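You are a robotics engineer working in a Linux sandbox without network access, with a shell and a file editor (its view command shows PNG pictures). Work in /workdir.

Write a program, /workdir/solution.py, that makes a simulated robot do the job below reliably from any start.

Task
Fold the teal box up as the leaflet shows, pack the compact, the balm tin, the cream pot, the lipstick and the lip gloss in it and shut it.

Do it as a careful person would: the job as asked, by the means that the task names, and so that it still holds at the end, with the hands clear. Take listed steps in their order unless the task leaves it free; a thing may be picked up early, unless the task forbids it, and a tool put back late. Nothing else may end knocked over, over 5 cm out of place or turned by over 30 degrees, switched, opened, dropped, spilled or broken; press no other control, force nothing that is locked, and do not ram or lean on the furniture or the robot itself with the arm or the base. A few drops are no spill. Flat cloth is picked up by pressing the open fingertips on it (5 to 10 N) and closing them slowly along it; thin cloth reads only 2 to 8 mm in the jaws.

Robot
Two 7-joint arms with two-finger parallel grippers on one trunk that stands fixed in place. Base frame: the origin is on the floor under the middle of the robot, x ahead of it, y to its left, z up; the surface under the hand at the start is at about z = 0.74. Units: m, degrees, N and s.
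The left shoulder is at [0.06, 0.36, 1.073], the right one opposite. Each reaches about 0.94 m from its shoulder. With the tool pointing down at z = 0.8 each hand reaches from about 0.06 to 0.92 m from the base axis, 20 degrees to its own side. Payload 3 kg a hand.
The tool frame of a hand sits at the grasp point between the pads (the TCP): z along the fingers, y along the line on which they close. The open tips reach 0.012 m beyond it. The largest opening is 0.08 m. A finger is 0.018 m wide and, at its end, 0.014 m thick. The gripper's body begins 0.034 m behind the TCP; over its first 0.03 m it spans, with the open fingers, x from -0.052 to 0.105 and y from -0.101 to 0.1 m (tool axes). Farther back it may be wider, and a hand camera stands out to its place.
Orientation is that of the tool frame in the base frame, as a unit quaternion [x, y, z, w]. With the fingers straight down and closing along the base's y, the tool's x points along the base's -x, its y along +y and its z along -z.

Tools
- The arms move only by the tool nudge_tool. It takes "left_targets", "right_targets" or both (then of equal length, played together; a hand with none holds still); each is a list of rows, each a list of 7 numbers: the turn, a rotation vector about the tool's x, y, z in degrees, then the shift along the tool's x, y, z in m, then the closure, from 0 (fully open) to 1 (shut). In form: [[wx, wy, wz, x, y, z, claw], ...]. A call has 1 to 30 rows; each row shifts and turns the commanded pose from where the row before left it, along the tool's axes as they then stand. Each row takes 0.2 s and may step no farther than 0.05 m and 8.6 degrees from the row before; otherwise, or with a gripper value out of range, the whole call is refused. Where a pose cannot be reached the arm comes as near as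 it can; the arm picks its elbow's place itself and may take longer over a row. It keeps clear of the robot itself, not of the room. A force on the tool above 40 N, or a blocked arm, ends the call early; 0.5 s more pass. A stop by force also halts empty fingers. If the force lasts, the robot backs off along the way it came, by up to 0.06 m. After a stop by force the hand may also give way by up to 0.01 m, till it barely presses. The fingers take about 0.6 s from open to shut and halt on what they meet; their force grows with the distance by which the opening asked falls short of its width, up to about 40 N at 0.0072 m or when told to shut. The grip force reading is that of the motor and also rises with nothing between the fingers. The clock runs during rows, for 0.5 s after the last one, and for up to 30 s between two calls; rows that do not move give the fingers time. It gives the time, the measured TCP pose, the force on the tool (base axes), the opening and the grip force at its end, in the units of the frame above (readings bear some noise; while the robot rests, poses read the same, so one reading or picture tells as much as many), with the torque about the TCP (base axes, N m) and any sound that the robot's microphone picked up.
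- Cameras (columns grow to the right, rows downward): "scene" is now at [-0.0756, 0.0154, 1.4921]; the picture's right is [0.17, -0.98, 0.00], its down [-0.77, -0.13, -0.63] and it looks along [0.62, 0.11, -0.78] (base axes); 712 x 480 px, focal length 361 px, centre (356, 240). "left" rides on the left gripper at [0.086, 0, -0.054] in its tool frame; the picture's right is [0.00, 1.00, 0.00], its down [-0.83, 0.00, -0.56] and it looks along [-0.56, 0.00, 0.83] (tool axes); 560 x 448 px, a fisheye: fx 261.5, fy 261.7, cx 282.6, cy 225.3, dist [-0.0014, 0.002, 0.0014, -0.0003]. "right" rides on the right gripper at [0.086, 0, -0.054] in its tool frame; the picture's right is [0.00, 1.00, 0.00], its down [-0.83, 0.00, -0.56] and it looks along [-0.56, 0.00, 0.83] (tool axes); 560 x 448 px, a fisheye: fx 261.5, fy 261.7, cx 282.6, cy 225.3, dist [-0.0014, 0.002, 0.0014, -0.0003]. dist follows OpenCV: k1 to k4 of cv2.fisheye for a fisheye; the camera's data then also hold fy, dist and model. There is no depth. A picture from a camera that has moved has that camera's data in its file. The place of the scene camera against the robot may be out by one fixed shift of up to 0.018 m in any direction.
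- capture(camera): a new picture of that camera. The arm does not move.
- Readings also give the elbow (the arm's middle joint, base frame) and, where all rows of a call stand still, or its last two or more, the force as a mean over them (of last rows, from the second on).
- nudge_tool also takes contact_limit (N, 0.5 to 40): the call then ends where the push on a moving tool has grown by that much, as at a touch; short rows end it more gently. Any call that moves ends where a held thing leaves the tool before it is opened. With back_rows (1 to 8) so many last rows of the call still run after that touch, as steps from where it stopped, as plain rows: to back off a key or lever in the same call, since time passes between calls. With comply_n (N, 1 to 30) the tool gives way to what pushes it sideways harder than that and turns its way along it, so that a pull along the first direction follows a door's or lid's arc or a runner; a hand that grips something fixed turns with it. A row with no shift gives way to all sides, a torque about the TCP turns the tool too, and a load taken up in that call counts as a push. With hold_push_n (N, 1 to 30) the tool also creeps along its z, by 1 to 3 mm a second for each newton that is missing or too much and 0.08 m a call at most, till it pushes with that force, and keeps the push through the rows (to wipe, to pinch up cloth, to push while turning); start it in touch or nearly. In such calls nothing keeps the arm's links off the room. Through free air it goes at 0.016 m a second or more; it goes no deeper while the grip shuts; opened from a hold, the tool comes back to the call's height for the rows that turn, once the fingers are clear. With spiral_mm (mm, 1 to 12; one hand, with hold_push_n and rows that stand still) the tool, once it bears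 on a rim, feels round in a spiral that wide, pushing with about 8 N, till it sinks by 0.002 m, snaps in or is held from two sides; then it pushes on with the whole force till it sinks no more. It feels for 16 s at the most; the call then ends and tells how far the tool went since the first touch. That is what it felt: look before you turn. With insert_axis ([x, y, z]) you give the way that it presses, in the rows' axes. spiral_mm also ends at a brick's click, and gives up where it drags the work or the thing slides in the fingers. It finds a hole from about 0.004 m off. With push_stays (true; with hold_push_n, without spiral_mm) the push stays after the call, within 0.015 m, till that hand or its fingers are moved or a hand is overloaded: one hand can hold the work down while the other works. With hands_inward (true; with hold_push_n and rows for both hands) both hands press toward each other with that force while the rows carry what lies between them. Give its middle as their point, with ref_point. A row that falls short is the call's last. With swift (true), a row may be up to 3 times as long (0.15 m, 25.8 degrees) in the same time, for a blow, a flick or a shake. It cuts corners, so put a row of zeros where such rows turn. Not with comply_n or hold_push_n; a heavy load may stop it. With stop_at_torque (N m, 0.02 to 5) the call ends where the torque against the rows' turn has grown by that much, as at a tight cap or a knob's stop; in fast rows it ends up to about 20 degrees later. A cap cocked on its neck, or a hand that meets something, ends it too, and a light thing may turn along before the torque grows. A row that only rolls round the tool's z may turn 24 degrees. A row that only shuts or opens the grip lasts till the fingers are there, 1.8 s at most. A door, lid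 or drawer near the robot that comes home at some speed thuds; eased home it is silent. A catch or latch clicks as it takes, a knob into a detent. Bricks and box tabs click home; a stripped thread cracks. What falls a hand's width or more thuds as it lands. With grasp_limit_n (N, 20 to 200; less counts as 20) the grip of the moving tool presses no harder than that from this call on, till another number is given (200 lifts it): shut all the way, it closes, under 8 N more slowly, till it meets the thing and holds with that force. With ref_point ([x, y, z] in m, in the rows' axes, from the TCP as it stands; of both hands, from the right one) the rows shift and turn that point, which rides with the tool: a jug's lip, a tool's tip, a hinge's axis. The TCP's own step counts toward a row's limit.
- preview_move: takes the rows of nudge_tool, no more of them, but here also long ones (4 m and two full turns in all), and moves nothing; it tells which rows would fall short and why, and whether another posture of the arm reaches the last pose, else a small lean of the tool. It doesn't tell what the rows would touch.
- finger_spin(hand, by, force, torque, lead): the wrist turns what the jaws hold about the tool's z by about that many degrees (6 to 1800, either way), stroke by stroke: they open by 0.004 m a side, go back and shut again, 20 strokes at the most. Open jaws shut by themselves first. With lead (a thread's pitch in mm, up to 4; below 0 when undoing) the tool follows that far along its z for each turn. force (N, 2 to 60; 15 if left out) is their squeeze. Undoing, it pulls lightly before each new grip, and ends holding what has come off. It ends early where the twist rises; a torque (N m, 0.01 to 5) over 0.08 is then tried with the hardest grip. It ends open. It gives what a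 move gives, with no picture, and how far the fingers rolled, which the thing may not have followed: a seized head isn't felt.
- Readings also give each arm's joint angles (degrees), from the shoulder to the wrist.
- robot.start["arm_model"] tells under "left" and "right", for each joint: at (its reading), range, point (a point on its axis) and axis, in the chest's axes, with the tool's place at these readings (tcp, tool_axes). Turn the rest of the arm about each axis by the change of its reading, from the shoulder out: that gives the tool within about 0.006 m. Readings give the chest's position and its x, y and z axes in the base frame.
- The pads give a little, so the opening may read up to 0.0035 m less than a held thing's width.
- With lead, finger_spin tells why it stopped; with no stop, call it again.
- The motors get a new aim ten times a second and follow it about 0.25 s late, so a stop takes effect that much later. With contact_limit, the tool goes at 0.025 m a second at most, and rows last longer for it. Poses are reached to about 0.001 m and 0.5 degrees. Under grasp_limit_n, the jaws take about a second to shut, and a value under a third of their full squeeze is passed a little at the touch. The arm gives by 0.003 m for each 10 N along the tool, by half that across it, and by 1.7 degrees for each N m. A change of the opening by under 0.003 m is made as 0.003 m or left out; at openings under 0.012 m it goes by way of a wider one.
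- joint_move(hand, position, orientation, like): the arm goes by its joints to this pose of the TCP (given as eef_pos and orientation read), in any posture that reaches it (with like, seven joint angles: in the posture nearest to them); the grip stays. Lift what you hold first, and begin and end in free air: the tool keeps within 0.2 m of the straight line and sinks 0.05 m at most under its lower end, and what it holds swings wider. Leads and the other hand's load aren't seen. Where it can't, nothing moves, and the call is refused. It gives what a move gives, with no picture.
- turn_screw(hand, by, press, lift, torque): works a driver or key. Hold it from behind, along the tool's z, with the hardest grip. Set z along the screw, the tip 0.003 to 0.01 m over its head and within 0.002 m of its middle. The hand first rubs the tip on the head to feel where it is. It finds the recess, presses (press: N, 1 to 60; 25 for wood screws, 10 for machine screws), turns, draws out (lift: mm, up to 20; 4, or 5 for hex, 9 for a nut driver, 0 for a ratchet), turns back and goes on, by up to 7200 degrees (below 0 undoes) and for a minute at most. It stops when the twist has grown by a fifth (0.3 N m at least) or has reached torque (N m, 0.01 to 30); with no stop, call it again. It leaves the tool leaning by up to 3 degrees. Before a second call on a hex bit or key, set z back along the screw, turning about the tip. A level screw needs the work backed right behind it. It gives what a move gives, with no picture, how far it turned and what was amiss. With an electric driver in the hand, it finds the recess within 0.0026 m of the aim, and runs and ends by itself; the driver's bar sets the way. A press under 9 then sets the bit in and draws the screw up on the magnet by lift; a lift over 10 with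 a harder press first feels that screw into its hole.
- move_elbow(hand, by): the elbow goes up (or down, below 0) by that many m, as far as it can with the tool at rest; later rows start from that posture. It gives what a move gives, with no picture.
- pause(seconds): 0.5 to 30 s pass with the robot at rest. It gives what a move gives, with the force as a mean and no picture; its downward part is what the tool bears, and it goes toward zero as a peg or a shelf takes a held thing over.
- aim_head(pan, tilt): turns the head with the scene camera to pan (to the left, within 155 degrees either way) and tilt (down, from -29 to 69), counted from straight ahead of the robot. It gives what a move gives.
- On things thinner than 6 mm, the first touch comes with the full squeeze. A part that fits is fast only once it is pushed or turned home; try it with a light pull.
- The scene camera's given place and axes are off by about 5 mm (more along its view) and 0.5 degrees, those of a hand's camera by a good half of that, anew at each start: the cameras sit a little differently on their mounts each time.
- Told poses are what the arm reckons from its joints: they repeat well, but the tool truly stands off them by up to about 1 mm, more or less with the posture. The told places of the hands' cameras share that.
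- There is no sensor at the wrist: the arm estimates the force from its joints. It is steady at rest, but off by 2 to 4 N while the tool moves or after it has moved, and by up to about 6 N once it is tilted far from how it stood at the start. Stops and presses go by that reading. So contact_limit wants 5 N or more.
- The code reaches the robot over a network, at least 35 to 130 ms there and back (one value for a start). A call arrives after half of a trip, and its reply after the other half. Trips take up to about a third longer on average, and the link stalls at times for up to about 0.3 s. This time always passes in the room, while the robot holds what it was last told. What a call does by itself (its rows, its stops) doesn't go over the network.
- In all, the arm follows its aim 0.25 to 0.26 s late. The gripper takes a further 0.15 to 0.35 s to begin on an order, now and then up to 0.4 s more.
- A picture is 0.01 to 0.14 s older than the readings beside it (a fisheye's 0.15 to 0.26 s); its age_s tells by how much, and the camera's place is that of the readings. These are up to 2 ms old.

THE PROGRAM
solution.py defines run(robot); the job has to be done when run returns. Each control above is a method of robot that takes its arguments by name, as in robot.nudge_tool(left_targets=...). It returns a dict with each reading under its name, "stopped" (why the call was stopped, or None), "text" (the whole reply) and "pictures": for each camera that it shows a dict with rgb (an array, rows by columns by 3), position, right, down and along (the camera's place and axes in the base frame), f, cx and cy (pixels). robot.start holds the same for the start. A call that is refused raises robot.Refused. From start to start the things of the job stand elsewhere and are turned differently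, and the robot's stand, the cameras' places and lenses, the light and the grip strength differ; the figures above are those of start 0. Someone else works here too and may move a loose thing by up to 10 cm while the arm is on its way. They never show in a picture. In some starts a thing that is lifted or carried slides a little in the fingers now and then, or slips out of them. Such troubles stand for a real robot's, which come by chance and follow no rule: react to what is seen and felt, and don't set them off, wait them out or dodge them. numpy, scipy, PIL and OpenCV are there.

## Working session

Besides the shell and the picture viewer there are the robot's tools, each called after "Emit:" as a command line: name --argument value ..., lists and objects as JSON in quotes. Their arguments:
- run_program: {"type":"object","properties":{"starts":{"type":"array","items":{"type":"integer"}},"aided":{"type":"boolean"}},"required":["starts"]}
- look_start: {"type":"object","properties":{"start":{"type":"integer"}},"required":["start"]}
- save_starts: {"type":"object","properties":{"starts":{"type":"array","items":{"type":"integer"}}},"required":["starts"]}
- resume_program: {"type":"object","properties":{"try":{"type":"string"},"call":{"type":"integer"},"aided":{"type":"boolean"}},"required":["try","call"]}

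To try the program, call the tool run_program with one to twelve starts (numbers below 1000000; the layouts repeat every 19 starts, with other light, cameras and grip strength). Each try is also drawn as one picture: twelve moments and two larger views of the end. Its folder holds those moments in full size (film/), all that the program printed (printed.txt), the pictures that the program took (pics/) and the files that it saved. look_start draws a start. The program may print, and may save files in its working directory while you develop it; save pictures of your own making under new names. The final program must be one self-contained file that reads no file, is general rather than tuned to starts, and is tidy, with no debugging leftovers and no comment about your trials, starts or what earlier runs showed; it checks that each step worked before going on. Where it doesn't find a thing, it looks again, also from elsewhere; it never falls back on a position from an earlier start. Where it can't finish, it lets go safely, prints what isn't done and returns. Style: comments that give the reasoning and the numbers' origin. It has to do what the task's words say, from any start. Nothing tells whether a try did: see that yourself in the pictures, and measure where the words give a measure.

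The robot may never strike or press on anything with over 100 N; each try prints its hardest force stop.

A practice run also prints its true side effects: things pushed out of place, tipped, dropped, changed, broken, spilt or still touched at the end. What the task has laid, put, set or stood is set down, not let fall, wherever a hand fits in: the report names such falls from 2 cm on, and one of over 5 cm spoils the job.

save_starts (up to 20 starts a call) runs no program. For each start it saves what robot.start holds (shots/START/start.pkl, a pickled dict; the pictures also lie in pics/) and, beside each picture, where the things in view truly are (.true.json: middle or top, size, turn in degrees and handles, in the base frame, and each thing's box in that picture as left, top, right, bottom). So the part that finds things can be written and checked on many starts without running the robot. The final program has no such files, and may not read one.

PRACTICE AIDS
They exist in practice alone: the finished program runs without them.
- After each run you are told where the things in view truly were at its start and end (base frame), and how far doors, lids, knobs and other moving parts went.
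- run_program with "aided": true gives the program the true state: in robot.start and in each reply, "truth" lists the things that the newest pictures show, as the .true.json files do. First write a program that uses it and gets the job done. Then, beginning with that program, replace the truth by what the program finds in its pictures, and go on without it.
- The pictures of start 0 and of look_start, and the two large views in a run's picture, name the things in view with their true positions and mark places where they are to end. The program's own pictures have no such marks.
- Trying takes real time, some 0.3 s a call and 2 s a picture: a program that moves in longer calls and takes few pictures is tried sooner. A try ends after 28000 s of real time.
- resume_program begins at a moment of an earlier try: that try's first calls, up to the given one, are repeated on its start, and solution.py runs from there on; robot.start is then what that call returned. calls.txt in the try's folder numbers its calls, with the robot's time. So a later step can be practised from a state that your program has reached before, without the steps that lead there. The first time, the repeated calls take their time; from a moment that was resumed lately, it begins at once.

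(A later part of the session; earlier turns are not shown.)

Emit:
run_program --starts '[95,96,97,98,99,100,101,102,103,104]'

```text
start 95: the program ran to its end; ended at 907 s after 459 calls; force stops 0; side effects: none; picture: runs/056_start95/film.png
truly, at the start (base frame, m): teal box middle [0.538, -0.044, 0.749], turned 180.0 degrees; compact middle [0.502, 0.321, 0.757], turned 148.0 degrees; teal box inside top [0.538, -0.045, 0.75], turned 180.0 degrees; balm tin middle [0.596, 0.274, 0.757], turned -25.0 degrees; cream pot middle [0.598, 0.359, 0.76], turned 39.0 degrees; lipstick middle [0.53, 0.184, 0.758], turned -98.0 degrees; lip gloss middle [0.391, 0.169, 0.757], turned 118.0 degrees; teal box front wall middle [0.538, 0.057, 0.749], turned to -0.0 degrees (shut 90.0, open 0.0); kit board middle [0.53, -0.055, 0.744], turned -90.0 degrees; teal box wall top middle [0.538, 0.085, 0.749], turned to -0.0 degrees (shut 90.0, open 0.0); teal box left side middle [0.665, -0.044, 0.749], turned to 0.0 degrees (shut 90.0, open 0.0); teal box inner wall middle [0.538, 0.113, 0.749], turned to -0.0 degrees (shut 90.0, open 0.0); teal box left front ear middle [0.665, 0.058, 0.749], turned to -0.0 degrees (shut 90.0, open 0.0); teal box back wall middle [0.538, -0.145, 0.749], turned to -0.0 degrees (shut 90.0, open 0.0); teal box right side middle [0.411, -0.044, 0.749], turned to 0.0 degrees (shut 90.0, open 0.0); teal box right front ear middle [0.411, 0.058, 0.749], turned to -0.0 degrees (shut 90.0, open 0.0)
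truly, at the end (base frame, m): teal box middle [0.539, -0.046, 0.749], turned -180.0 degrees; compact middle [0.576, -0.015, 0.759], turned 94.0 degrees; teal box inside top [0.539, -0.047, 0.75], turned -180.0 degrees; balm tin middle [0.59, -0.075, 0.759], turned -61.0 degrees; cream pot middle [0.496, -0.009, 0.762], turned -36.0 degrees; lipstick middle [0.487, -0.072, 0.76], turned -100.0 degrees; lip gloss middle [0.534, -0.062, 0.759], turned 92.0 degrees; teal box wall top middle [0.538, 0.027, 0.801], turned to 88.1 degrees (shut 90.0, open 0.0); teal box front wall middle [0.538, 0.029, 0.775], turned to 89.5 degrees (shut 90.0, open 0.0); teal box inner wall middle [0.538, 0.024, 0.776], turned to 91.1 degrees (shut 90.0, open 0.0); teal box lid middle [0.539, -0.052, 0.801], turned to 92.1 degrees (shut 90.0, open 0.0); teal box left back ear middle [0.612, -0.118, 0.775], turned to 89.5 degrees (shut 90.0, open 0.0); teal box back wall middle [0.539, -0.122, 0.775], turned to 87.7 degrees (shut 90.0, open 0.0); teal box right lid wing middle [0.445, -0.048, 0.781], turned to 101.3 degrees (shut 90.0, open 0.0); teal box right side middle [0.437, -0.046, 0.775], turned to 89.3 degrees (shut 90.0, open 0.0); teal box right back ear middle [0.465, -0.119, 0.775], turned to 89.5 degrees (shut 90.0, open 0.0)
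truly, parts that move: teal box front wall turns from 90 (shut) to 0 (open) degrees: -0 at the start, -0 to 90.5 on the way, 89.5 at the end; teal box wall top turns from 90 (shut) to 0 (open) degrees: -0 at the start, -0.1 to 102.4 on the way, 88.1 at the end; teal box left side turns from 90 (shut) to 0 (open) degrees: 0 at the start, 0 to 147.5 on the way, 89.3 at the end; teal box inner wall turns from 90 (shut) to 0 (open) degrees: -0 at the start, -0 to 102.7 on the way, 91.1 at the end; teal box left front ear turns from 90 (shut) to 0 (open) degrees: -0 at the start, -23.8 to 142 on the way, 89.6 at the end; teal box back wall turns from 90 (shut) to 0 (open) degrees: -0 at the start, -0.9 to 90.5 on the way, 87.7 at the end; teal box right side turns from 90 (shut) to 0 (open) degrees: 0 at the start, 0 to 147.7 on the way, 89.3 at the end; teal box right front ear turns from 90 (shut) to 0 (open) degrees: -0 at the start, -24.3 to 142.7 on the way, 89.6 at the end
The box is folded, packed and shut.

start 96: the program ran to its end; ended at 1012 s after 525 calls; force stops 1, the hardest at 40 N; side effects: none; picture: runs/056_start96/film.png
truly, at the start (base frame, m): teal box middle [0.588, -0.044, 0.749], turned -180.0 degrees; compact middle [0.714, 0.193, 0.757], turned 2.0 degrees; teal box inside top [0.588, -0.045, 0.75], turned -180.0 degrees; balm tin middle [0.647, 0.299, 0.757], turned 169.0 degrees; cream pot middle [0.541, 0.344, 0.76], turned 172.0 degrees; lipstick middle [0.583, 0.216, 0.758], turned 36.0 degrees; lip gloss middle [0.457, 0.257, 0.757], turned 153.0 degrees; teal box right back ear middle [0.461, -0.144, 0.749], turned to 0.0 degrees (shut 90.0, open 0.0); teal box right side middle [0.461, -0.044, 0.749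], turned to 0.0 degrees (shut 90.0, open 0.0); teal box back wall middle [0.588, -0.144, 0.749], turned to -0.0 degrees (shut 90.0, open 0.0); kit board middle [0.58, -0.055, 0.744], turned -90.0 degrees; teal box right lid wing middle [0.47, -0.245, 0.749], turned to 0.0 degrees (shut 90.0, open 0.0); teal box lid middle [0.588, -0.241, 0.749], turned to 0.0 degrees (shut 90.0, open 0.0); teal box right front ear middle [0.461, 0.058, 0.749], turned to -0.0 degrees (shut 90.0, open 0.0); teal box front wall middle [0.588, 0.057, 0.749], turned to -0.0 degrees (shut 90.0, open 0.0); teal box left back ear middle [0.715, -0.144, 0.749], turned to 0.0 degrees (shut 90.0, open 0.0)
truly, at the end (base frame, m): teal box middle [0.59, -0.045, 0.749], turned -180.0 degrees; compact middle [0.625, -0.014, 0.759], turned -84.0 degrees; teal box inside top [0.59, -0.046, 0.75], turned -180.0 degrees; balm tin middle [0.644, -0.075, 0.759], turned 139.0 degrees; cream pot middle [0.546, -0.008, 0.762], turned 98.0 degrees; lipstick middle [0.538, -0.07, 0.76], turned -99.0 degrees; lip gloss middle [0.585, -0.06, 0.759], turned 92.0 degrees; teal box wall top middle [0.59, 0.028, 0.801], turned to 90.2 degrees (shut 90.0, open 0.0); teal box front wall middle [0.59, 0.03, 0.775], turned to 89.5 degrees (shut 90.0, open 0.0); teal box lid flap middle [0.59, 0.022, 0.782], turned to 88.5 degrees (shut 90.0, open 0.0); teal box lid middle [0.59, -0.05, 0.802], turned to 91.2 degrees (shut 90.0, open 0.0); teal box left back ear middle [0.664, -0.117, 0.775], turned to 89.5 degrees (shut 90.0, open 0.0); teal box back wall middle [0.591, -0.12, 0.775], turned to 87.7 degrees (shut 90.0, open 0.0); teal box right lid wing middle [0.497, -0.047, 0.783], turned to 100.4 degrees (shut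 90.0, open 0.0); teal box right side middle [0.489, -0.045, 0.775], turned to 89.3 degrees (shut 90.0, open 0.0); teal box right back ear middle [0.517, -0.118, 0.775], turned to 89.5 degrees (shut 90.0, open 0.0)
truly, parts that move: teal box right back ear turns from 90 (shut) to 0 (open) degrees: 0 at the start, -9.1 to 142.2 on the way, 89.5 at the end; teal box right side turns from 90 (shut) to 0 (open) degrees: 0 at the start, 0 to 147 on the way, 89.3 at the end; teal box back wall turns from 90 (shut) to 0 (open) degrees: -0 at the start, -0.4 to 90.5 on the way, 87.7 at the end; teal box right lid wing turns from 90 (shut) to 0 (open) degrees: 0 at the start, 0 to 169.2 on the way, 100.4 at the end; teal box lid turns from 90 (shut) to 0 (open) degrees: 0 at the start, -8.8 to 91.2 on the way, 91.2 at the end; teal box right front ear turns from 90 (shut) to 0 (open) degrees: -0 at the start, -22.3 to 142.1 on the way, 89.6 at the end; teal box front wall turns from 90 (shut) to 0 (open) degrees: -0 at the start, -0.5 to 90.5 on the way, 89.5 at the end; teal box left back ear turns from 90 (shut) to 0 (open) degrees: 0 at the start, -23.8 to 142.1 on the way, 89.5 at the end
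Mishap: stopped in row 3 (left hand): the force on the tool passed its limit at 40 N (the readings are from after the stop); the commanded pose is now the measured one.
Mishap: stopped in row 7 (left hand): the held thing left the tool; the commanded pose is now the measured one.
The box is folded, packed and shut.

start 97: the program ran to its end; ended at 976 s after 500 calls; force stops 0; side effects: none; picture: runs/056_start97/film.png
truly, at the start (base frame, m): teal box middle [0.438, -0.194, 0.749], turned -180.0 degrees; compact middle [0.607, 0.061, 0.756], turned -42.0 degrees; teal box inside top [0.438, -0.195, 0.75], turned -180.0 degrees; balm tin middle [0.588, 0.212, 0.757], turned -53.0 degrees; cream pot middle [0.34, 0.065, 0.76], turned 15.0 degrees; lipstick middle [0.398, 0.132, 0.758], turned 103.0 degrees; lip gloss middle [0.261, 0.067, 0.757], turned 90.0 degrees; teal box left side middle [0.565, -0.194, 0.749], turned to 0.0 degrees (shut 90.0, open 0.0); teal box left back ear middle [0.565, -0.294, 0.749], turned to 0.0 degrees (shut 90.0, open 0.0); flat box leaflet middle [0.802, -0.098, 0.873], turned -82.0 degrees; teal box left front ear middle [0.565, -0.092, 0.749], turned to -0.0 degrees (shut 90.0, open 0.0); teal t-shirt middle [0.747, 0.318, 0.784], its own corners (two of the hem, then the upper outer ends) [[0.653, 0.31, 0.744], [0.757, 0.337, 0.742], [0.666, 0.189, 0.752], [0.678, 0.378, 0.741]], the middle of its top edge [0.857, 0.286, 0.744], 12% lying open; teal box back wall middle [0.438, -0.294, 0.749], turned to -0.0 degrees (shut 90.0, open 0.0); teal box left lid wing middle [0.556, -0.395, 0.749], turned to 0.0 degrees (shut 90.0, open 0.0); kit board middle [0.43, -0.205, 0.744], turned -90.0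 degrees; teal box front wall middle [0.438, -0.093, 0.749], turned to -0.0 degrees (shut 90.0, open 0.0)
truly, at the end (base frame, m): teal box middle [0.442, -0.196, 0.749], turned -179.0 degrees; compact middle [0.476, -0.167, 0.759], turned -86.0 degrees; teal box inside top [0.442, -0.197, 0.75], turned -179.0 degrees; balm tin middle [0.496, -0.226, 0.759], turned -88.0 degrees; cream pot middle [0.398, -0.16, 0.762], turned -59.0 degrees; lipstick middle [0.391, -0.222, 0.76], turned 81.0 degrees; lip gloss middle [0.438, -0.211, 0.759], turned 93.0 degrees; teal box wall top middle [0.441, -0.124, 0.801], turned to 88.1 degrees (shut 90.0, open 0.0); teal box front wall middle [0.441, -0.121, 0.775], turned to 89.5 degrees (shut 90.0, open 0.0); teal box lid flap middle [0.441, -0.13, 0.78], turned to 87.8 degrees (shut 90.0, open 0.0); teal box inner wall middle [0.441, -0.127, 0.776], turned to 91.1 degrees (shut 90.0, open 0.0); teal box lid middle [0.442, -0.202, 0.801], turned to 92.0 degrees (shut 90.0, open 0.0); teal box left back ear middle [0.517, -0.268, 0.775], turned to 89.5 degrees (shut 90.0, open 0.0); teal box back wall middle [0.443, -0.272, 0.775], turned to 87.7 degrees (shut 90.0, open 0.0); teal box right lid wing middle [0.349, -0.2, 0.781], turned to 100.9 degrees (shut 90.0, open 0.0); teal box right side middle [0.341, -0.198, 0.775], turned to 89.4 degrees (shut 90.0, open 0.0)
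truly, parts that move: teal box left side turns from 90 (shut) to 0 (open) degrees: 0 at the start, 0 to 149.1 on the way, 89.5 at the end; teal box left back ear turns from 90 (shut) to 0 (open) degrees: 0 at the start, -27.7 to 142.6 on the way, 89.5 at the end; teal box left front ear turns from 90 (shut) to 0 (open) degrees: -0 at the start, -27.7 to 142.4 on the way, 89.6 at the end; teal box back wall turns from 90 (shut) to 0 (open) degrees: -0 at the start, -0.7 to 90.5 on the way, 87.7 at the end; teal box left lid wing turns from 90 (shut) to 0 (open) degrees: 0 at the start, 0 to 170.5 on the way, 100.8 at the end; teal box front wall turns from 90 (shut) to 0 (open) degrees: -0 at the start, -0 to 90.5 on the way, 89.5 at the end; teal box lid flap turns from 90 (shut) to 0 (open) degrees: 0 at the start, 0 to 102.7 on the way, 87.8 at the end; teal box lid turns from 90 (shut) to 0 (open) degrees: 0 at the start, -12.8 to 92 on the way, 92 at the end
The box is folded, packed and shut.

start 98: the program ran to its end; ended at 1031 s after 517 calls; force stops 2, the hardest at 41 N; side effects: none; picture: runs/056_start98/film.png
truly, at the start (base frame, m): teal box middle [0.483, -0.13, 0.749], turned -179.0 degrees; compact middle [0.645, 0.122, 0.757], turned -96.0 degrees; teal box inside top [0.483, -0.131, 0.75], turned -179.0 degrees; balm tin middle [0.651, 0.271, 0.755], turned 150.0 degrees; cream pot middle [0.505, 0.26, 0.76], turned -73.0 degrees; lipstick middle [0.578, 0.112, 0.758], turned -109.0 degrees; lip gloss middle [0.343, 0.115, 0.757], turned -35.0 degrees; teal box left side middle [0.61, -0.129, 0.749], turned to 0.0 degrees (shut 90.0, open 0.0); teal box left back ear middle [0.61, -0.229, 0.749], turned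 to 0.0 degrees (shut 90.0, open 0.0); teal box left front ear middle [0.608, -0.027, 0.749], turned to -0.0 degrees (shut 90.0, open 0.0); kit board middle [0.475, -0.141, 0.744], turned -89.0 degrees; teal box back wall middle [0.484, -0.231, 0.749], turned to -0.0 degrees (shut 90.0, open 0.0); teal box front wall middle [0.482, -0.029, 0.749], turned to -0.0 degrees (shut 90.0, open 0.0); flat box leaflet middle [0.823, -0.128, 0.873], turned -89.0 degrees; teal box wall top middle [0.481, -0.001, 0.749], turned to 0.0 degrees (shut 90.0, open 0.0); teal box left lid wing middle [0.602, -0.33, 0.749], turned to 0.0 degrees (shut 90.0, open 0.0)
truly, at the end (base frame, m): teal box middle [0.487, -0.13, 0.749], turned -179.0 degrees; compact middle [0.522, -0.099, 0.759], turned -175.0 degrees; teal box inside top [0.487, -0.131, 0.75], turned -179.0 degrees; balm tin middle [0.544, -0.157, 0.759], turned 122.0 degrees; cream pot middle [0.444, -0.094, 0.762], turned -148.0 degrees; lipstick middle [0.436, -0.156, 0.76], turned -99.0 degrees; lip gloss middle [0.483, -0.144, 0.759], turned -88.0 degrees; teal box wall top middle [0.486, -0.058, 0.801], turned to 89.0 degrees (shut 90.0, open 0.0); teal box front wall middle [0.486, -0.055, 0.775], turned to 89.5 degrees (shut 90.0, open 0.0); teal box lid flap middle [0.486, -0.064, 0.781], turned to 88.4 degrees (shut 90.0, open 0.0); teal box lid middle [0.487, -0.136, 0.802], turned to 91.3 degrees (shut 90.0, open 0.0); teal box left back ear middle [0.561, -0.202, 0.775], turned to 89.5 degrees (shut 90.0, open 0.0); teal box back wall middle [0.488, -0.206, 0.775], turned to 87.7 degrees (shut 90.0, open 0.0); teal box right lid wing middle [0.393, -0.133, 0.782], turned to 101.4 degrees (shut 90.0, open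 0.0); teal box right side middle [0.386, -0.131, 0.775], turned to 89.3 degrees (shut 90.0, open 0.0); teal box right back ear middle [0.414, -0.203, 0.775], turned to 89.5 degrees (shut 90.0, open 0.0)
truly, parts that move: teal box left side turns from 90 (shut) to 0 (open) degrees: 0 at the start, 0 to 148.3 on the way, 89.2 at the end; teal box left back ear turns from 90 (shut) to 0 (open) degrees: 0 at the start, -25.9 to 142.3 on the way, 89.5 at the end; teal box left front ear turns from 90 (shut) to 0 (open) degrees: -0 at the start, -25.9 to 142.2 on the way, 89.6 at the end; teal box back wall turns from 90 (shut) to 0 (open) degrees: -0 at the start, -1.5 to 90.5 on the way, 87.7 at the end; teal box front wall turns from 90 (shut) to 0 (open) degrees: -0 at the start, -0 to 90.5 on the way, 89.5 at the end; teal box wall top turns from 90 (shut) to 0 (open) degrees: 0 at the start, -0.1 to 102.2 on the way, 89 at the end; teal box left lid wing turns from 90 (shut) to 0 (open) degrees: 0 at the start, 0 to 171.3 on the way, 100.7 at the end; teal box lid flap turns from 90 (shut) to 0 (open) degrees: 0 at the start, 0 to 101.5 on the way, 88.4 at the end
Mishap: stopped in row 4 (right hand): the force on the tool passed its limit at 41 N (the readings are from after the stop); the commanded pose is now the measured one.
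Mishap: stopped in row 1 (right hand): the force on the tool passed its limit at 40 N (the readings are from after the stop); the commanded pose is now the measured one.
The box is folded, packed and shut.

start 99: the program ran to its end; ended at 969 s after 490 calls; force stops 0; side effects: none; picture: runs/056_start99/film.png
truly, at the start (base frame, m): teal box middle [0.488, -0.144, 0.749], turned -180.0 degrees; compact middle [0.48, 0.206, 0.757], turned -86.0 degrees; teal box inside top [0.488, -0.145, 0.75], turned -180.0 degrees; balm tin middle [0.61, 0.222, 0.757], turned -159.0 degrees; cream pot middle [0.663, 0.127, 0.757], turned -52.0 degrees; lipstick middle [0.468, 0.119, 0.758], turned 41.0 degrees; lip gloss middle [0.333, 0.102, 0.757], turned -155.0 degrees; teal t-shirt middle [0.797, 0.368, 0.784], its own corners (two of the hem, then the upper outer ends) [[0.703, 0.36, 0.744], [0.807, 0.387, 0.742], [0.716, 0.239, 0.752], [0.728, 0.428, 0.741]], the middle of its top edge [0.907, 0.336, 0.744], 12% lying open; teal box back wall middle [0.488, -0.244, 0.749], turned to -0.0 degrees (shut 90.0, open 0.0); kit board middle [0.48, -0.155, 0.744], turned -90.0 degrees; teal box left side middle [0.615, -0.144, 0.749], turned to 0.0 degrees (shut 90.0, open 0.0); teal box left back ear middle [0.615, -0.244, 0.749], turned to 0.0 degrees (shut 90.0, open 0.0); teal box front wall middle [0.488, -0.043, 0.749], turned to -0.0 degrees (shut 90.0, open 0.0); teal box right side middle [0.361, -0.144, 0.749], turned to 0.0 degrees (shut 90.0, open 0.0); teal box lid middle [0.488, -0.341, 0.749], turned to 0.0 degrees (shut 90.0, open 0.0); teal box right back ear middle [0.361, -0.244, 0.749], turned to 0.0 degrees (shut 90.0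, open 0.0)
truly, at the end (base frame, m): teal box middle [0.492, -0.143, 0.749], turned -179.0 degrees; compact middle [0.528, -0.112, 0.759], turned -175.0 degrees; teal box inside top [0.492, -0.144, 0.75], turned -179.0 degrees; balm tin middle [0.546, -0.172, 0.759], turned 165.0 degrees; cream pot middle [0.448, -0.106, 0.762], turned -126.0 degrees; lipstick middle [0.441, -0.169, 0.76], turned -99.0 degrees; lip gloss middle [0.487, -0.158, 0.759], turned 93.0 degrees; teal box wall top middle [0.491, -0.07, 0.801], turned to 89.4 degrees (shut 90.0, open 0.0); teal box front wall middle [0.491, -0.068, 0.775], turned to 89.5 degrees (shut 90.0, open 0.0); teal box lid flap middle [0.491, -0.077, 0.78], turned to 87.9 degrees (shut 90.0, open 0.0); teal box lid middle [0.492, -0.148, 0.801], turned to 91.9 degrees (shut 90.0, open 0.0); teal box left back ear middle [0.567, -0.214, 0.775], turned to 89.5 degrees (shut 90.0, open 0.0); teal box right lid wing middle [0.398, -0.146, 0.782], turned to 101.0 degrees (shut 90.0, open 0.0); teal box back wall middle [0.493, -0.218, 0.775], turned to 87.7 degrees (shut 90.0, open 0.0); teal box right side middle [0.391, -0.145, 0.775], turned to 89.2 degrees (shut 90.0, open 0.0); teal box right back ear middle [0.42, -0.217, 0.775], turned to 89.5 degrees (shut 90.0, open 0.0)
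truly, parts that move: teal box back wall turns from 90 (shut) to 0 (open) degrees: -0 at the start, -1.1 to 90.5 on the way, 87.7 at the end; teal box left side turns from 90 (shut) to 0 (open) degrees: 0 at the start, 0 to 148.2 on the way, 89.2 at the end; teal box left back ear turns from 90 (shut) to 0 (open) degrees: 0 at the start, -25.6 to 142.3 on the way, 89.5 at the end; teal box front wall turns from 90 (shut) to 0 (open) degrees: -0 at the start, -1.1 to 90.5 on the way, 89.5 at the end; teal box right side turns from 90 (shut) to 0 (open) degrees: 0 at the start, 0 to 148.3 on the way, 89.2 at the end; teal box lid turns from 90 (shut) to 0 (open) degrees: 0 at the start, -12.4 to 91.9 on the way, 91.9 at the end; teal box right back ear turns from 90 (shut) to 0 (open) degrees: 0 at the start, -11.6 to 142.2 on the way, 89.5 at the end; teal box lid flap turns from 90 (shut) to 0 (open) degrees: 0 at the start, 0 to 103.8 on the way, 87.9 at the end
The box is folded, packed and shut.

start 100: the program ran to its end; ended at 948 s after 491 calls; force stops 0; side effects: none; picture: runs/056_start100/film.png
truly, at the start (base frame, m): teal box middle [0.391, -0.217, 0.749], turned -178.0 degrees; compact middle [0.508, 0.03, 0.757], turned -12.0 degrees; teal box inside top [0.391, -0.218, 0.75], turned -178.0 degrees; balm tin middle [0.376, 0.055, 0.757], turned 154.0 degrees; cream pot middle [0.461, 0.179, 0.76], turned 104.0 degrees; lipstick middle [0.615, 0.192, 0.755], turned -66.0 degrees; lip gloss middle [0.302, 0.18, 0.757], turned 71.0 degrees; flat box leaflet middle [0.777, -0.137, 0.873], turned -75.0 degrees; teal box left side middle [0.518, -0.211, 0.749], turned to 0.0 degrees (shut 90.0, open 0.0); teal box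 left back ear middle [0.522, -0.311, 0.749], turned to 0.0 degrees (shut 90.0, open 0.0); teal box left front ear middle [0.513, -0.11, 0.749], turned to -0.0 degrees (shut 90.0, open 0.0); teal t-shirt middle [0.747, 0.318, 0.784], its own corners (two of the hem, then the upper outer ends) [[0.653, 0.31, 0.744], [0.757, 0.337, 0.742], [0.666, 0.189, 0.752], [0.678, 0.378, 0.741]], the middle of its top edge [0.857, 0.286, 0.744], 12% lying open; teal box left lid wing middle [0.517, -0.413, 0.749], turned to 0.0 degrees (shut 90.0, open 0.0); kit board middle [0.43, -0.205, 0.744], turned -90.0 degrees; teal box back wall middle [0.395, -0.317, 0.749], turned to -0.0 degrees (shut 90.0, open 0.0); teal box front wall middle [0.387, -0.116, 0.749], turned to -0.0 degrees (shut 90.0, open 0.0)
truly, at the end (base frame, m): teal box middle [0.394, -0.215, 0.749], turned -179.0 degrees; compact middle [0.43, -0.185, 0.759], turned -86.0 degrees; teal box inside top [0.394, -0.216, 0.75], turned -179.0 degrees; balm tin middle [0.447, -0.244, 0.759], turned 118.0 degrees; cream pot middle [0.351, -0.179, 0.762], turned 29.0 degrees; lipstick middle [0.345, -0.242, 0.76], turned -99.0 degrees; lip gloss middle [0.391, -0.23, 0.759], turned 93.0 degrees; teal box wall top middle [0.393, -0.142, 0.801], turned to 88.1 degrees (shut 90.0, open 0.0); teal box front wall middle [0.393, -0.14, 0.775], turned to 89.5 degrees (shut 90.0, open 0.0); teal box lid flap middle [0.393, -0.149, 0.78], turned to 87.9 degrees (shut 90.0, open 0.0); teal box lid middle [0.394, -0.221, 0.801], turned to 91.9 degrees (shut 90.0, open 0.0); teal box left back ear middle [0.469, -0.286, 0.775], turned to 89.5 degrees (shut 90.0, open 0.0); teal box back wall middle [0.396, -0.291, 0.775],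 turned to 87.7 degrees (shut 90.0, open 0.0); teal box right lid wing middle [0.3, -0.218, 0.782], turned to 100.5 degrees (shut 90.0, open 0.0); teal box right side middle [0.293, -0.217, 0.775], turned to 89.2 degrees (shut 90.0, open 0.0); kit board middle [0.431, -0.206, 0.744], turned -90.0 degrees
truly, parts that move: teal box left side turns from 90 (shut) to 0 (open) degrees: 0 at the start, 0 to 148.6 on the way, 89.1 at the end; teal box left back ear turns from 90 (shut) to 0 (open) degrees: 0 at the start, -26.9 to 142.3 on the way, 89.5 at the end; teal box left front ear turns from 90 (shut) to 0 (open) degrees: -0 at the start, -27 to 142.2 on the way, 89.6 at the end; teal box left lid wing turns from 90 (shut) to 0 (open) degrees: 0 at the start, 0 to 170.7 on the way, 101.2 at the end; teal box back wall turns from 90 (shut) to 0 (open) degrees: -0 at the start, -1.1 to 90.5 on the way, 87.7 at the end; teal box front wall turns from 90 (shut) to 0 (open) degrees: -0 at the start, -0 to 90.5 on the way, 89.5 at the end; teal box lid flap turns from 90 (shut) to 0 (open) degrees: 0 at the start, 0 to 101.4 on the way, 87.9 at the end; teal box lid turns from 90 (shut) to 0 (open) degrees: 0 at the start, -11.3 to 91.9 on the way, 91.9 at the end
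The box is folded, packed and shut.

start 101: the program ran to its end; ended at 933 s after 484 calls; force stops 0; side effects: none; picture: runs/056_start101/film.png
truly, at the start (base frame, m): teal box middle [0.638, -0.144, 0.749], turned -180.0 degrees; compact middle [0.734, 0.107, 0.757], turned -66.0 degrees; teal box inside top [0.638, -0.145, 0.75], turned -180.0 degrees; balm tin middle [0.85, 0.175, 0.749], turned -155.0 degrees; cream pot middle [0.644, 0.188, 0.76], turned -36.0 degrees; lipstick middle [0.771, 0.266, 0.758], turned 73.0 degrees; lip gloss middle [0.509, 0.221, 0.757], turned 168.0 degrees; teal box right side middle [0.511, -0.144, 0.749], turned to 0.0 degrees (shut 90.0, open 0.0); teal box right front ear middle [0.511, -0.042, 0.749], turned to -0.0 degrees (shut 90.0, open 0.0); kit board middle [0.63, -0.155, 0.744], turned -90.0 degrees; teal box front wall middle [0.638, -0.043, 0.749], turned to -0.0 degrees (shut 90.0, open 0.0); teal box right back ear middle [0.511, -0.244, 0.749], turned to 0.0 degrees (shut 90.0, open 0.0); teal box wall top middle [0.638, -0.014, 0.749], turned to -0.0 degrees (shut 90.0, open 0.0); teal box inner wall middle [0.638, 0.013, 0.749], turned to -0.0 degrees (shut 90.0, open 0.0); teal box back wall middle [0.638, -0.244, 0.749], turned to -0.0 degrees (shut 90.0, open 0.0); teal box left side middle [0.765, -0.144, 0.749], turned to 0.0 degrees (shut 90.0, open 0.0)
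truly, at the end (base frame, m): teal box middle [0.608, -0.105, 0.749], turned 180.0 degrees; compact middle [0.644, -0.077, 0.759], turned -176.0 degrees; teal box inside top [0.608, -0.107, 0.75], turned 180.0 degrees; balm tin middle [0.662, -0.138, 0.759], turned 169.0 degrees; cream pot middle [0.564, -0.069, 0.762], turned -111.0 degrees; lipstick middle [0.556, -0.132, 0.76], turned 80.0 degrees; lip gloss middle [0.603, -0.121, 0.759], turned 92.0 degrees; teal box wall top middle [0.608, -0.033, 0.801], turned to 88.2 degrees (shut 90.0, open 0.0); teal box front wall middle [0.608, -0.031, 0.775], turned to 89.5 degrees (shut 90.0, open 0.0); teal box lid flap middle [0.608, -0.039, 0.779], turned to 88.2 degrees (shut 90.0, open 0.0); teal box lid middle [0.608, -0.111, 0.801], turned to 91.7 degrees (shut 90.0, open 0.0); teal box left back ear middle [0.682, -0.178, 0.775], turned to 89.8 degrees (shut 90.0, open 0.0); teal box back wall middle [0.608, -0.181, 0.775], turned to 88.2 degrees (shut 90.0, open 0.0); teal box right lid wing middle [0.515, -0.107, 0.781], turned to 101.9 degrees (shut 90.0, open 0.0); teal box right side middle [0.507, -0.105, 0.775], turned to 89.2 degrees (shut 90.0, open 0.0); teal box right back ear middle [0.534, -0.178, 0.775], turned to 89.5 degrees (shut 90.0, open 0.0)
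truly, parts that move: teal box right side turns from 90 (shut) to 0 (open) degrees: 0 at the start, 0 to 147.4 on the way, 89.2 at the end; teal box right front ear turns from 90 (shut) to 0 (open) degrees: -0 at the start, -23.5 to 142.1 on the way, 89.6 at the end; teal box front wall turns from 90 (shut) to 0 (open) degrees: -0 at the start, -1.2 to 90.5 on the way, 89.5 at the end; teal box right back ear turns from 90 (shut) to 0 (open) degrees: 0 at the start, -10 to 142.5 on the way, 89.5 at the end; teal box wall top turns from 90 (shut) to 0 (open) degrees: -0 at the start, -0.1 to 102.2 on the way, 88.2 at the end; teal box inner wall turns from 90 (shut) to 0 (open) degrees: -0 at the start, -0 to 104.9 on the way, 91 at the end; teal box back wall turns from 90 (shut) to 0 (open) degrees: -0 at the start, -1.7 to 90.5 on the way, 88.2 at the end; teal box left side turns from 90 (shut) to 0 (open) degrees: 0 at the start, 0 to 147.7 on the way, 89.1 at the end
The box is folded, packed and shut.

start 102: the program ran to its end; ended at 951 s after 491 calls; force stops 0; side effects: none; picture: runs/056_start102/film.png
truly, at the start (base frame, m): teal box middle [0.438, -0.144, 0.749], turned 180.0 degrees; compact middle [0.555, 0.26, 0.757], turned 81.0 degrees; teal box inside top [0.438, -0.145, 0.75], turned 180.0 degrees; balm tin middle [0.426, 0.213, 0.757], turned 107.0 degrees; cream pot middle [0.592, 0.106, 0.76], turned -16.0 degrees; lipstick middle [0.411, 0.092, 0.758], turned 139.0 degrees; lip gloss middle [0.31, 0.171, 0.757], turned 138.0 degrees; flat box leaflet middle [0.749, -0.144, 0.873], turned -87.0 degrees; teal box left side middle [0.565, -0.144, 0.749], turned to 0.0 degrees (shut 90.0, open 0.0); teal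 box left back ear middle [0.565, -0.244, 0.749], turned to 0.0 degrees (shut 90.0, open 0.0); teal box left front ear middle [0.565, -0.042, 0.749], turned to -0.0 degrees (shut 90.0, open 0.0); kit board middle [0.43, -0.155, 0.744], turned -90.0 degrees; teal box front wall middle [0.438, -0.043, 0.749], turned to -0.0 degrees (shut 90.0, open 0.0); teal box back wall middle [0.438, -0.245, 0.749], turned to -0.0 degrees (shut 90.0, open 0.0); teal box left lid wing middle [0.556, -0.345, 0.749], turned to 0.0 degrees (shut 90.0, open 0.0); teal box wall top middle [0.438, -0.015, 0.749], turned to -0.0 degrees (shut 90.0, open 0.0)
truly, at the end (base frame, m): teal box middle [0.545, -0.406, 0.749], turned -165.0 degrees; compact middle [0.568, -0.365, 0.759], turned 19.0 degrees; teal box inside top [0.545, -0.407, 0.75], turned -165.0 degrees; balm tin middle [0.603, -0.415, 0.759], turned 85.0 degrees; cream pot middle [0.489, -0.374, 0.762], turned -79.0 degrees; lipstick middle [0.493, -0.433, 0.76], turned 92.0 degrees; lip gloss middle [0.487, -0.294, 0.757], turned 106.0 degrees; teal box lid flap middle [0.612, -0.651, 0.856], turned to 52.3 degrees (shut 90.0, open 0.0); teal box left lid wing middle [0.683, -0.554, 0.823], turned to 100.8 degrees (shut 90.0, open 0.0); teal box lid middle [0.594, -0.584, 0.804], turned to -2.7 degrees (shut 90.0, open 0.0); kit board middle [0.431, -0.156, 0.744], turned -90.0 degrees; teal box wall top middle [0.526, -0.336, 0.801], turned to 89.1 degrees (shut 90.0, open 0.0); teal box right lid wing middle [0.502, -0.604, 0.823], turned to 101.9 degrees (shut 90.0, open 0.0); teal box front wall middle [0.525, -0.334, 0.775], turned to 89.5 degrees (shut 90.0, open 0.0); teal box inner wall middle [0.526, -0.339,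 0.775], turned to 90.1 degrees (shut 90.0, open 0.0); teal box back wall middle [0.571, -0.5, 0.761], turned to 28.0 degrees (shut 90.0, open 0.0)
truly, parts that move: teal box left side turns from 90 (shut) to 0 (open) degrees: 0 at the start, 0 to 147.7 on the way, 89.2 at the end; teal box left back ear turns from 90 (shut) to 0 (open) degrees: 0 at the start, -24.2 to 142.2 on the way, 85.2 at the end; teal box left front ear turns from 90 (shut) to 0 (open) degrees: -0 at the start, -24.2 to 142.3 on the way, 89.6 at the end; teal box front wall turns from 90 (shut) to 0 (open) degrees: -0 at the start, -0.1 to 90.5 on the way, 89.5 at the end; teal box back wall turns from 90 (shut) to 0 (open) degrees: -0 at the start, -1.2 to 33.9 on the way, 28 at the end; teal box left lid wing turns from 90 (shut) to 0 (open) degrees: 0 at the start, 0 to 171.1 on the way, 100.8 at the end; teal box wall top turns from 90 (shut) to 0 (open) degrees: -0 at the start, -0.1 to 102.2 on the way, 89.1 at the end; teal box lid flap turns from 90 (shut) to 0 (open) degrees: 0 at the start, 0 to 101.4 on the way, 52.3 at the end
Mishap: a pose was out of reach.
Mishap: a pose was out of reach.
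Mishap: a pose was out of reach.
Mishap: a pose was out of reach.
Not done: shutting the lid.

start 103: the program ran to its end; ended at 1097 s after 568 calls; force stops 0; side effects: none; picture: runs/056_start103/film.png
truly, at the start (base frame, m): teal box middle [0.488, -0.094, 0.749], turned 180.0 degrees; compact middle [0.451, 0.294, 0.757], turned -150.0 degrees; teal box inside top [0.488, -0.095, 0.75], turned 180.0 degrees; balm tin middle [0.592, 0.193, 0.757], turned 131.0 degrees; cream pot middle [0.704, 0.191, 0.752], turned -139.0 degrees; lipstick middle [0.478, 0.139, 0.758], turned 148.0 degrees; lip gloss middle [0.34, 0.106, 0.757], turned -112.0 degrees; kit board middle [0.48, -0.105, 0.744], turned -90.0 degrees; teal box back wall middle [0.488, -0.195, 0.749], turned to -0.0 degrees (shut 90.0, open 0.0); teal box left side middle [0.615, -0.094, 0.749], turned to 0.0 degrees (shut 90.0, open 0.0); teal box front wall middle [0.488, 0.007, 0.749], turned to -0.0 degrees (shut 90.0, open 0.0); teal box left back ear middle [0.615, -0.194, 0.749], turned to 0.0 degrees (shut 90.0, open 0.0); teal box wall top middle [0.488, 0.035, 0.749], turned to -0.0 degrees (shut 90.0, open 0.0); teal box left front ear middle [0.615, 0.008, 0.749], turned to -0.0 degrees (shut 90.0, open 0.0); teal box right side middle [0.361, -0.094, 0.749], turned to 0.0 degrees (shut 90.0, open 0.0); teal box inner wall middle [0.488, 0.063, 0.749], turned to -0.0 degrees (shut 90.0, open 0.0)
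truly, at the end (base frame, m): teal box middle [0.492, -0.096, 0.749], turned -179.0 degrees; compact middle [0.528, -0.063, 0.759], turned 95.0 degrees; teal box inside top [0.492, -0.097, 0.75], turned -179.0 degrees; balm tin middle [0.543, -0.123, 0.759], turned 96.0 degrees; cream pot middle [0.449, -0.059, 0.762], turned 148.0 degrees; lipstick middle [0.44, -0.122, 0.76], turned 82.0 degrees; lip gloss middle [0.488, -0.111, 0.759], turned -87.0 degrees; teal box wall top middle [0.49, -0.023, 0.801], turned to 88.0 degrees (shut 90.0, open 0.0); teal box front wall middle [0.49, -0.021, 0.775], turned to 89.5 degrees (shut 90.0, open 0.0); teal box inner wall middle [0.49, -0.026, 0.776], turned to 91.2 degrees (shut 90.0, open 0.0); teal box lid flap middle [0.49, -0.029, 0.778], turned to 87.2 degrees (shut 90.0, open 0.0); teal box lid middle [0.492, -0.101, 0.8], turned to 92.7 degrees (shut 90.0, open 0.0); teal box left back ear middle [0.566, -0.167, 0.775], turned to 89.5 degrees (shut 90.0, open 0.0); teal box back wall middle [0.493, -0.171, 0.775], turned to 87.7 degrees (shut 90.0, open 0.0); teal box right lid wing middle [0.398, -0.099, 0.781], turned to 101.2 degrees (shut 90.0, open 0.0); teal box right side middle [0.39, -0.097, 0.775], turned to 89.4 degrees (shut 90.0, open 0.0)
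truly, parts that move: teal box back wall turns from 90 (shut) to 0 (open) degrees: -0 at the start, -1.1 to 90.5 on the way, 87.7 at the end; teal box left side turns from 90 (shut) to 0 (open) degrees: 0 at the start, 0 to 149 on the way, 89.3 at the end; teal box front wall turns from 90 (shut) to 0 (open) degrees: -0 at the start, -0 to 90.5 on the way, 89.5 at the end; teal box left back ear turns from 90 (shut) to 0 (open) degrees: 0 at the start, -27.7 to 142.8 on the way, 89.5 at the end; teal box wall top turns from 90 (shut) to 0 (open) degrees: -0 at the start, -0.1 to 102.3 on the way, 88 at the end; teal box left front ear turns from 90 (shut) to 0 (open) degrees: -0 at the start, -27.7 to 141.9 on the way, 89.6 at the end; teal box right side turns from 90 (shut) to 0 (open) degrees: 0 at the start, 0 to 148 on the way, 89.4 at the end; teal box inner wall turns from 90 (shut) to 0 (open) degrees: -0 at the start, -0 to 96.4 on the way, 91.2 at the end
Mishap: the panel tuck did not come up.
Mishap: the panel tuck did not come up.
The box is folded, packed and shut.

start 104: the program ran to its end; ended at 977 s after 510 calls; force stops 0; side effects: none; picture: runs/056_start104/film.png
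truly, at the start (base frame, m): teal box middle [0.488, -0.044, 0.749], turned -180.0 degrees; compact middle [0.456, 0.353, 0.757], turned 180.0 degrees; teal box inside top [0.488, -0.045, 0.75], turned -180.0 degrees; balm tin middle [0.444, 0.242, 0.757], turned -58.0 degrees; cream pot middle [0.616, 0.184, 0.76], turned -85.0 degrees; lipstick middle [0.471, 0.163, 0.758], turned 9.0 degrees; lip gloss middle [0.35, 0.203, 0.757], turned -26.0 degrees; kit board middle [0.48, -0.055, 0.744], turned -90.0 degrees; teal box back wall middle [0.488, -0.144, 0.749], turned to -0.0 degrees (shut 90.0, open 0.0); teal box right side middle [0.361, -0.044, 0.749], turned to 0.0 degrees (shut 90.0, open 0.0); teal box front wall middle [0.488, 0.057, 0.749], turned to -0.0 degrees (shut 90.0, open 0.0); teal box left side middle [0.615, -0.044, 0.749], turned to 0.0 degrees (shut 90.0, open 0.0); teal box right back ear middle [0.361, -0.144, 0.749], turned to 0.0 degrees (shut 90.0, open 0.0); teal box left back ear middle [0.615, -0.144, 0.749], turned to 0.0 degrees (shut 90.0, open 0.0); teal box wall top middle [0.488, 0.085, 0.749], turned to -0.0 degrees (shut 90.0, open 0.0); teal box lid middle [0.488, -0.241, 0.749], turned to 0.0 degrees (shut 90.0, open 0.0)
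truly, at the end (base frame, m): teal box middle [0.493, -0.045, 0.749], turned -179.0 degrees; compact middle [0.528, -0.015, 0.759], turned 94.0 degrees; teal box inside top [0.493, -0.046, 0.75], turned -179.0 degrees; balm tin middle [0.547, -0.074, 0.759], turned -94.0 degrees; cream pot middle [0.45, -0.007, 0.762], turned -160.0 degrees; lipstick middle [0.442, -0.072, 0.76], turned -99.0 degrees; lip gloss middle [0.49, -0.06, 0.759], turned -87.0 degrees; teal box wall top middle [0.492, 0.028, 0.801], turned to 88.7 degrees (shut 90.0, open 0.0); teal box front wall middle [0.492, 0.03, 0.775], turned to 89.5 degrees (shut 90.0, open 0.0); teal box lid flap middle [0.492, 0.021, 0.781], turned to 88.4 degrees (shut 90.0, open 0.0); teal box lid middle [0.493, -0.05, 0.802], turned to 91.3 degrees (shut 90.0, open 0.0); teal box left back ear middle [0.568, -0.116, 0.775], turned to 89.5 degrees (shut 90.0, open 0.0); teal box right lid wing middle [0.399, -0.048, 0.782], turned to 100.2 degrees (shut 90.0, open 0.0); teal box back wall middle [0.494, -0.12, 0.775], turned to 87.7 degrees (shut 90.0, open 0.0); teal box right side middle [0.392, -0.046, 0.775], turned to 89.2 degrees (shut 90.0, open 0.0); teal box right back ear middle [0.42, -0.118, 0.775], turned to 89.5 degrees (shut 90.0, open 0.0)
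truly, parts that move: teal box back wall turns from 90 (shut) to 0 (open) degrees: -0 at the start, -0.3 to 90.5 on the way, 87.7 at the end; teal box right side turns from 90 (shut) to 0 (open) degrees: 0 at the start, 0 to 147.4 on the way, 89.2 at the end; teal box front wall turns from 90 (shut) to 0 (open) degrees: -0 at the start, -2 to 90.5 on the way, 89.5 at the end; teal box left side turns from 90 (shut) to 0 (open) degrees: 0 at the start, 0 to 147.7 on the way, 89.2 at the end; teal box right back ear turns from 90 (shut) to 0 (open) degrees: 0 at the start, -10.1 to 142.1 on the way, 89.5 at the end; teal box left back ear turns from 90 (shut) to 0 (open) degrees: 0 at the start, -24.3 to 141.8 on the way, 89.5 at the end; teal box wall top turns from 90 (shut) to 0 (open) degrees: -0 at the start, -0.1 to 102.1 on the way, 88.7 at the end; teal box lid turns from 90 (shut) to 0 (open) degrees: 0 at the start, -11.3 to 91.3 on the way, 91.3 at the end
Mishap: the jaws did not close on the compact.
The box is folded, packed and shut.
```

```bash
cd /workdir && ls && ls runs | tail -20 && ls runs/056_start102 && cat runs/056_start102/printed.txt
```

```text
__pycache__
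build.sh
dev
m.png
m2.png
pics
runs
shots
show.py
solution.py
src
start0
054_start1
054_start10
054_start11
054_start14
054_start15
054_start3
054_start4
054_start8
054_start9
055_start4
056_start100
056_start101
056_start102
056_start103
056_start104
056_start95
056_start96
056_start97
056_start98
056_start99
calls.txt
film
film.png
pics
printed.txt
solution.py
Mishap: a pose was out of reach.
Mishap: a pose was out of reach.
Mishap: a pose was out of reach.
Mishap: a pose was out of reach.
Not done: shutting the lid.
```

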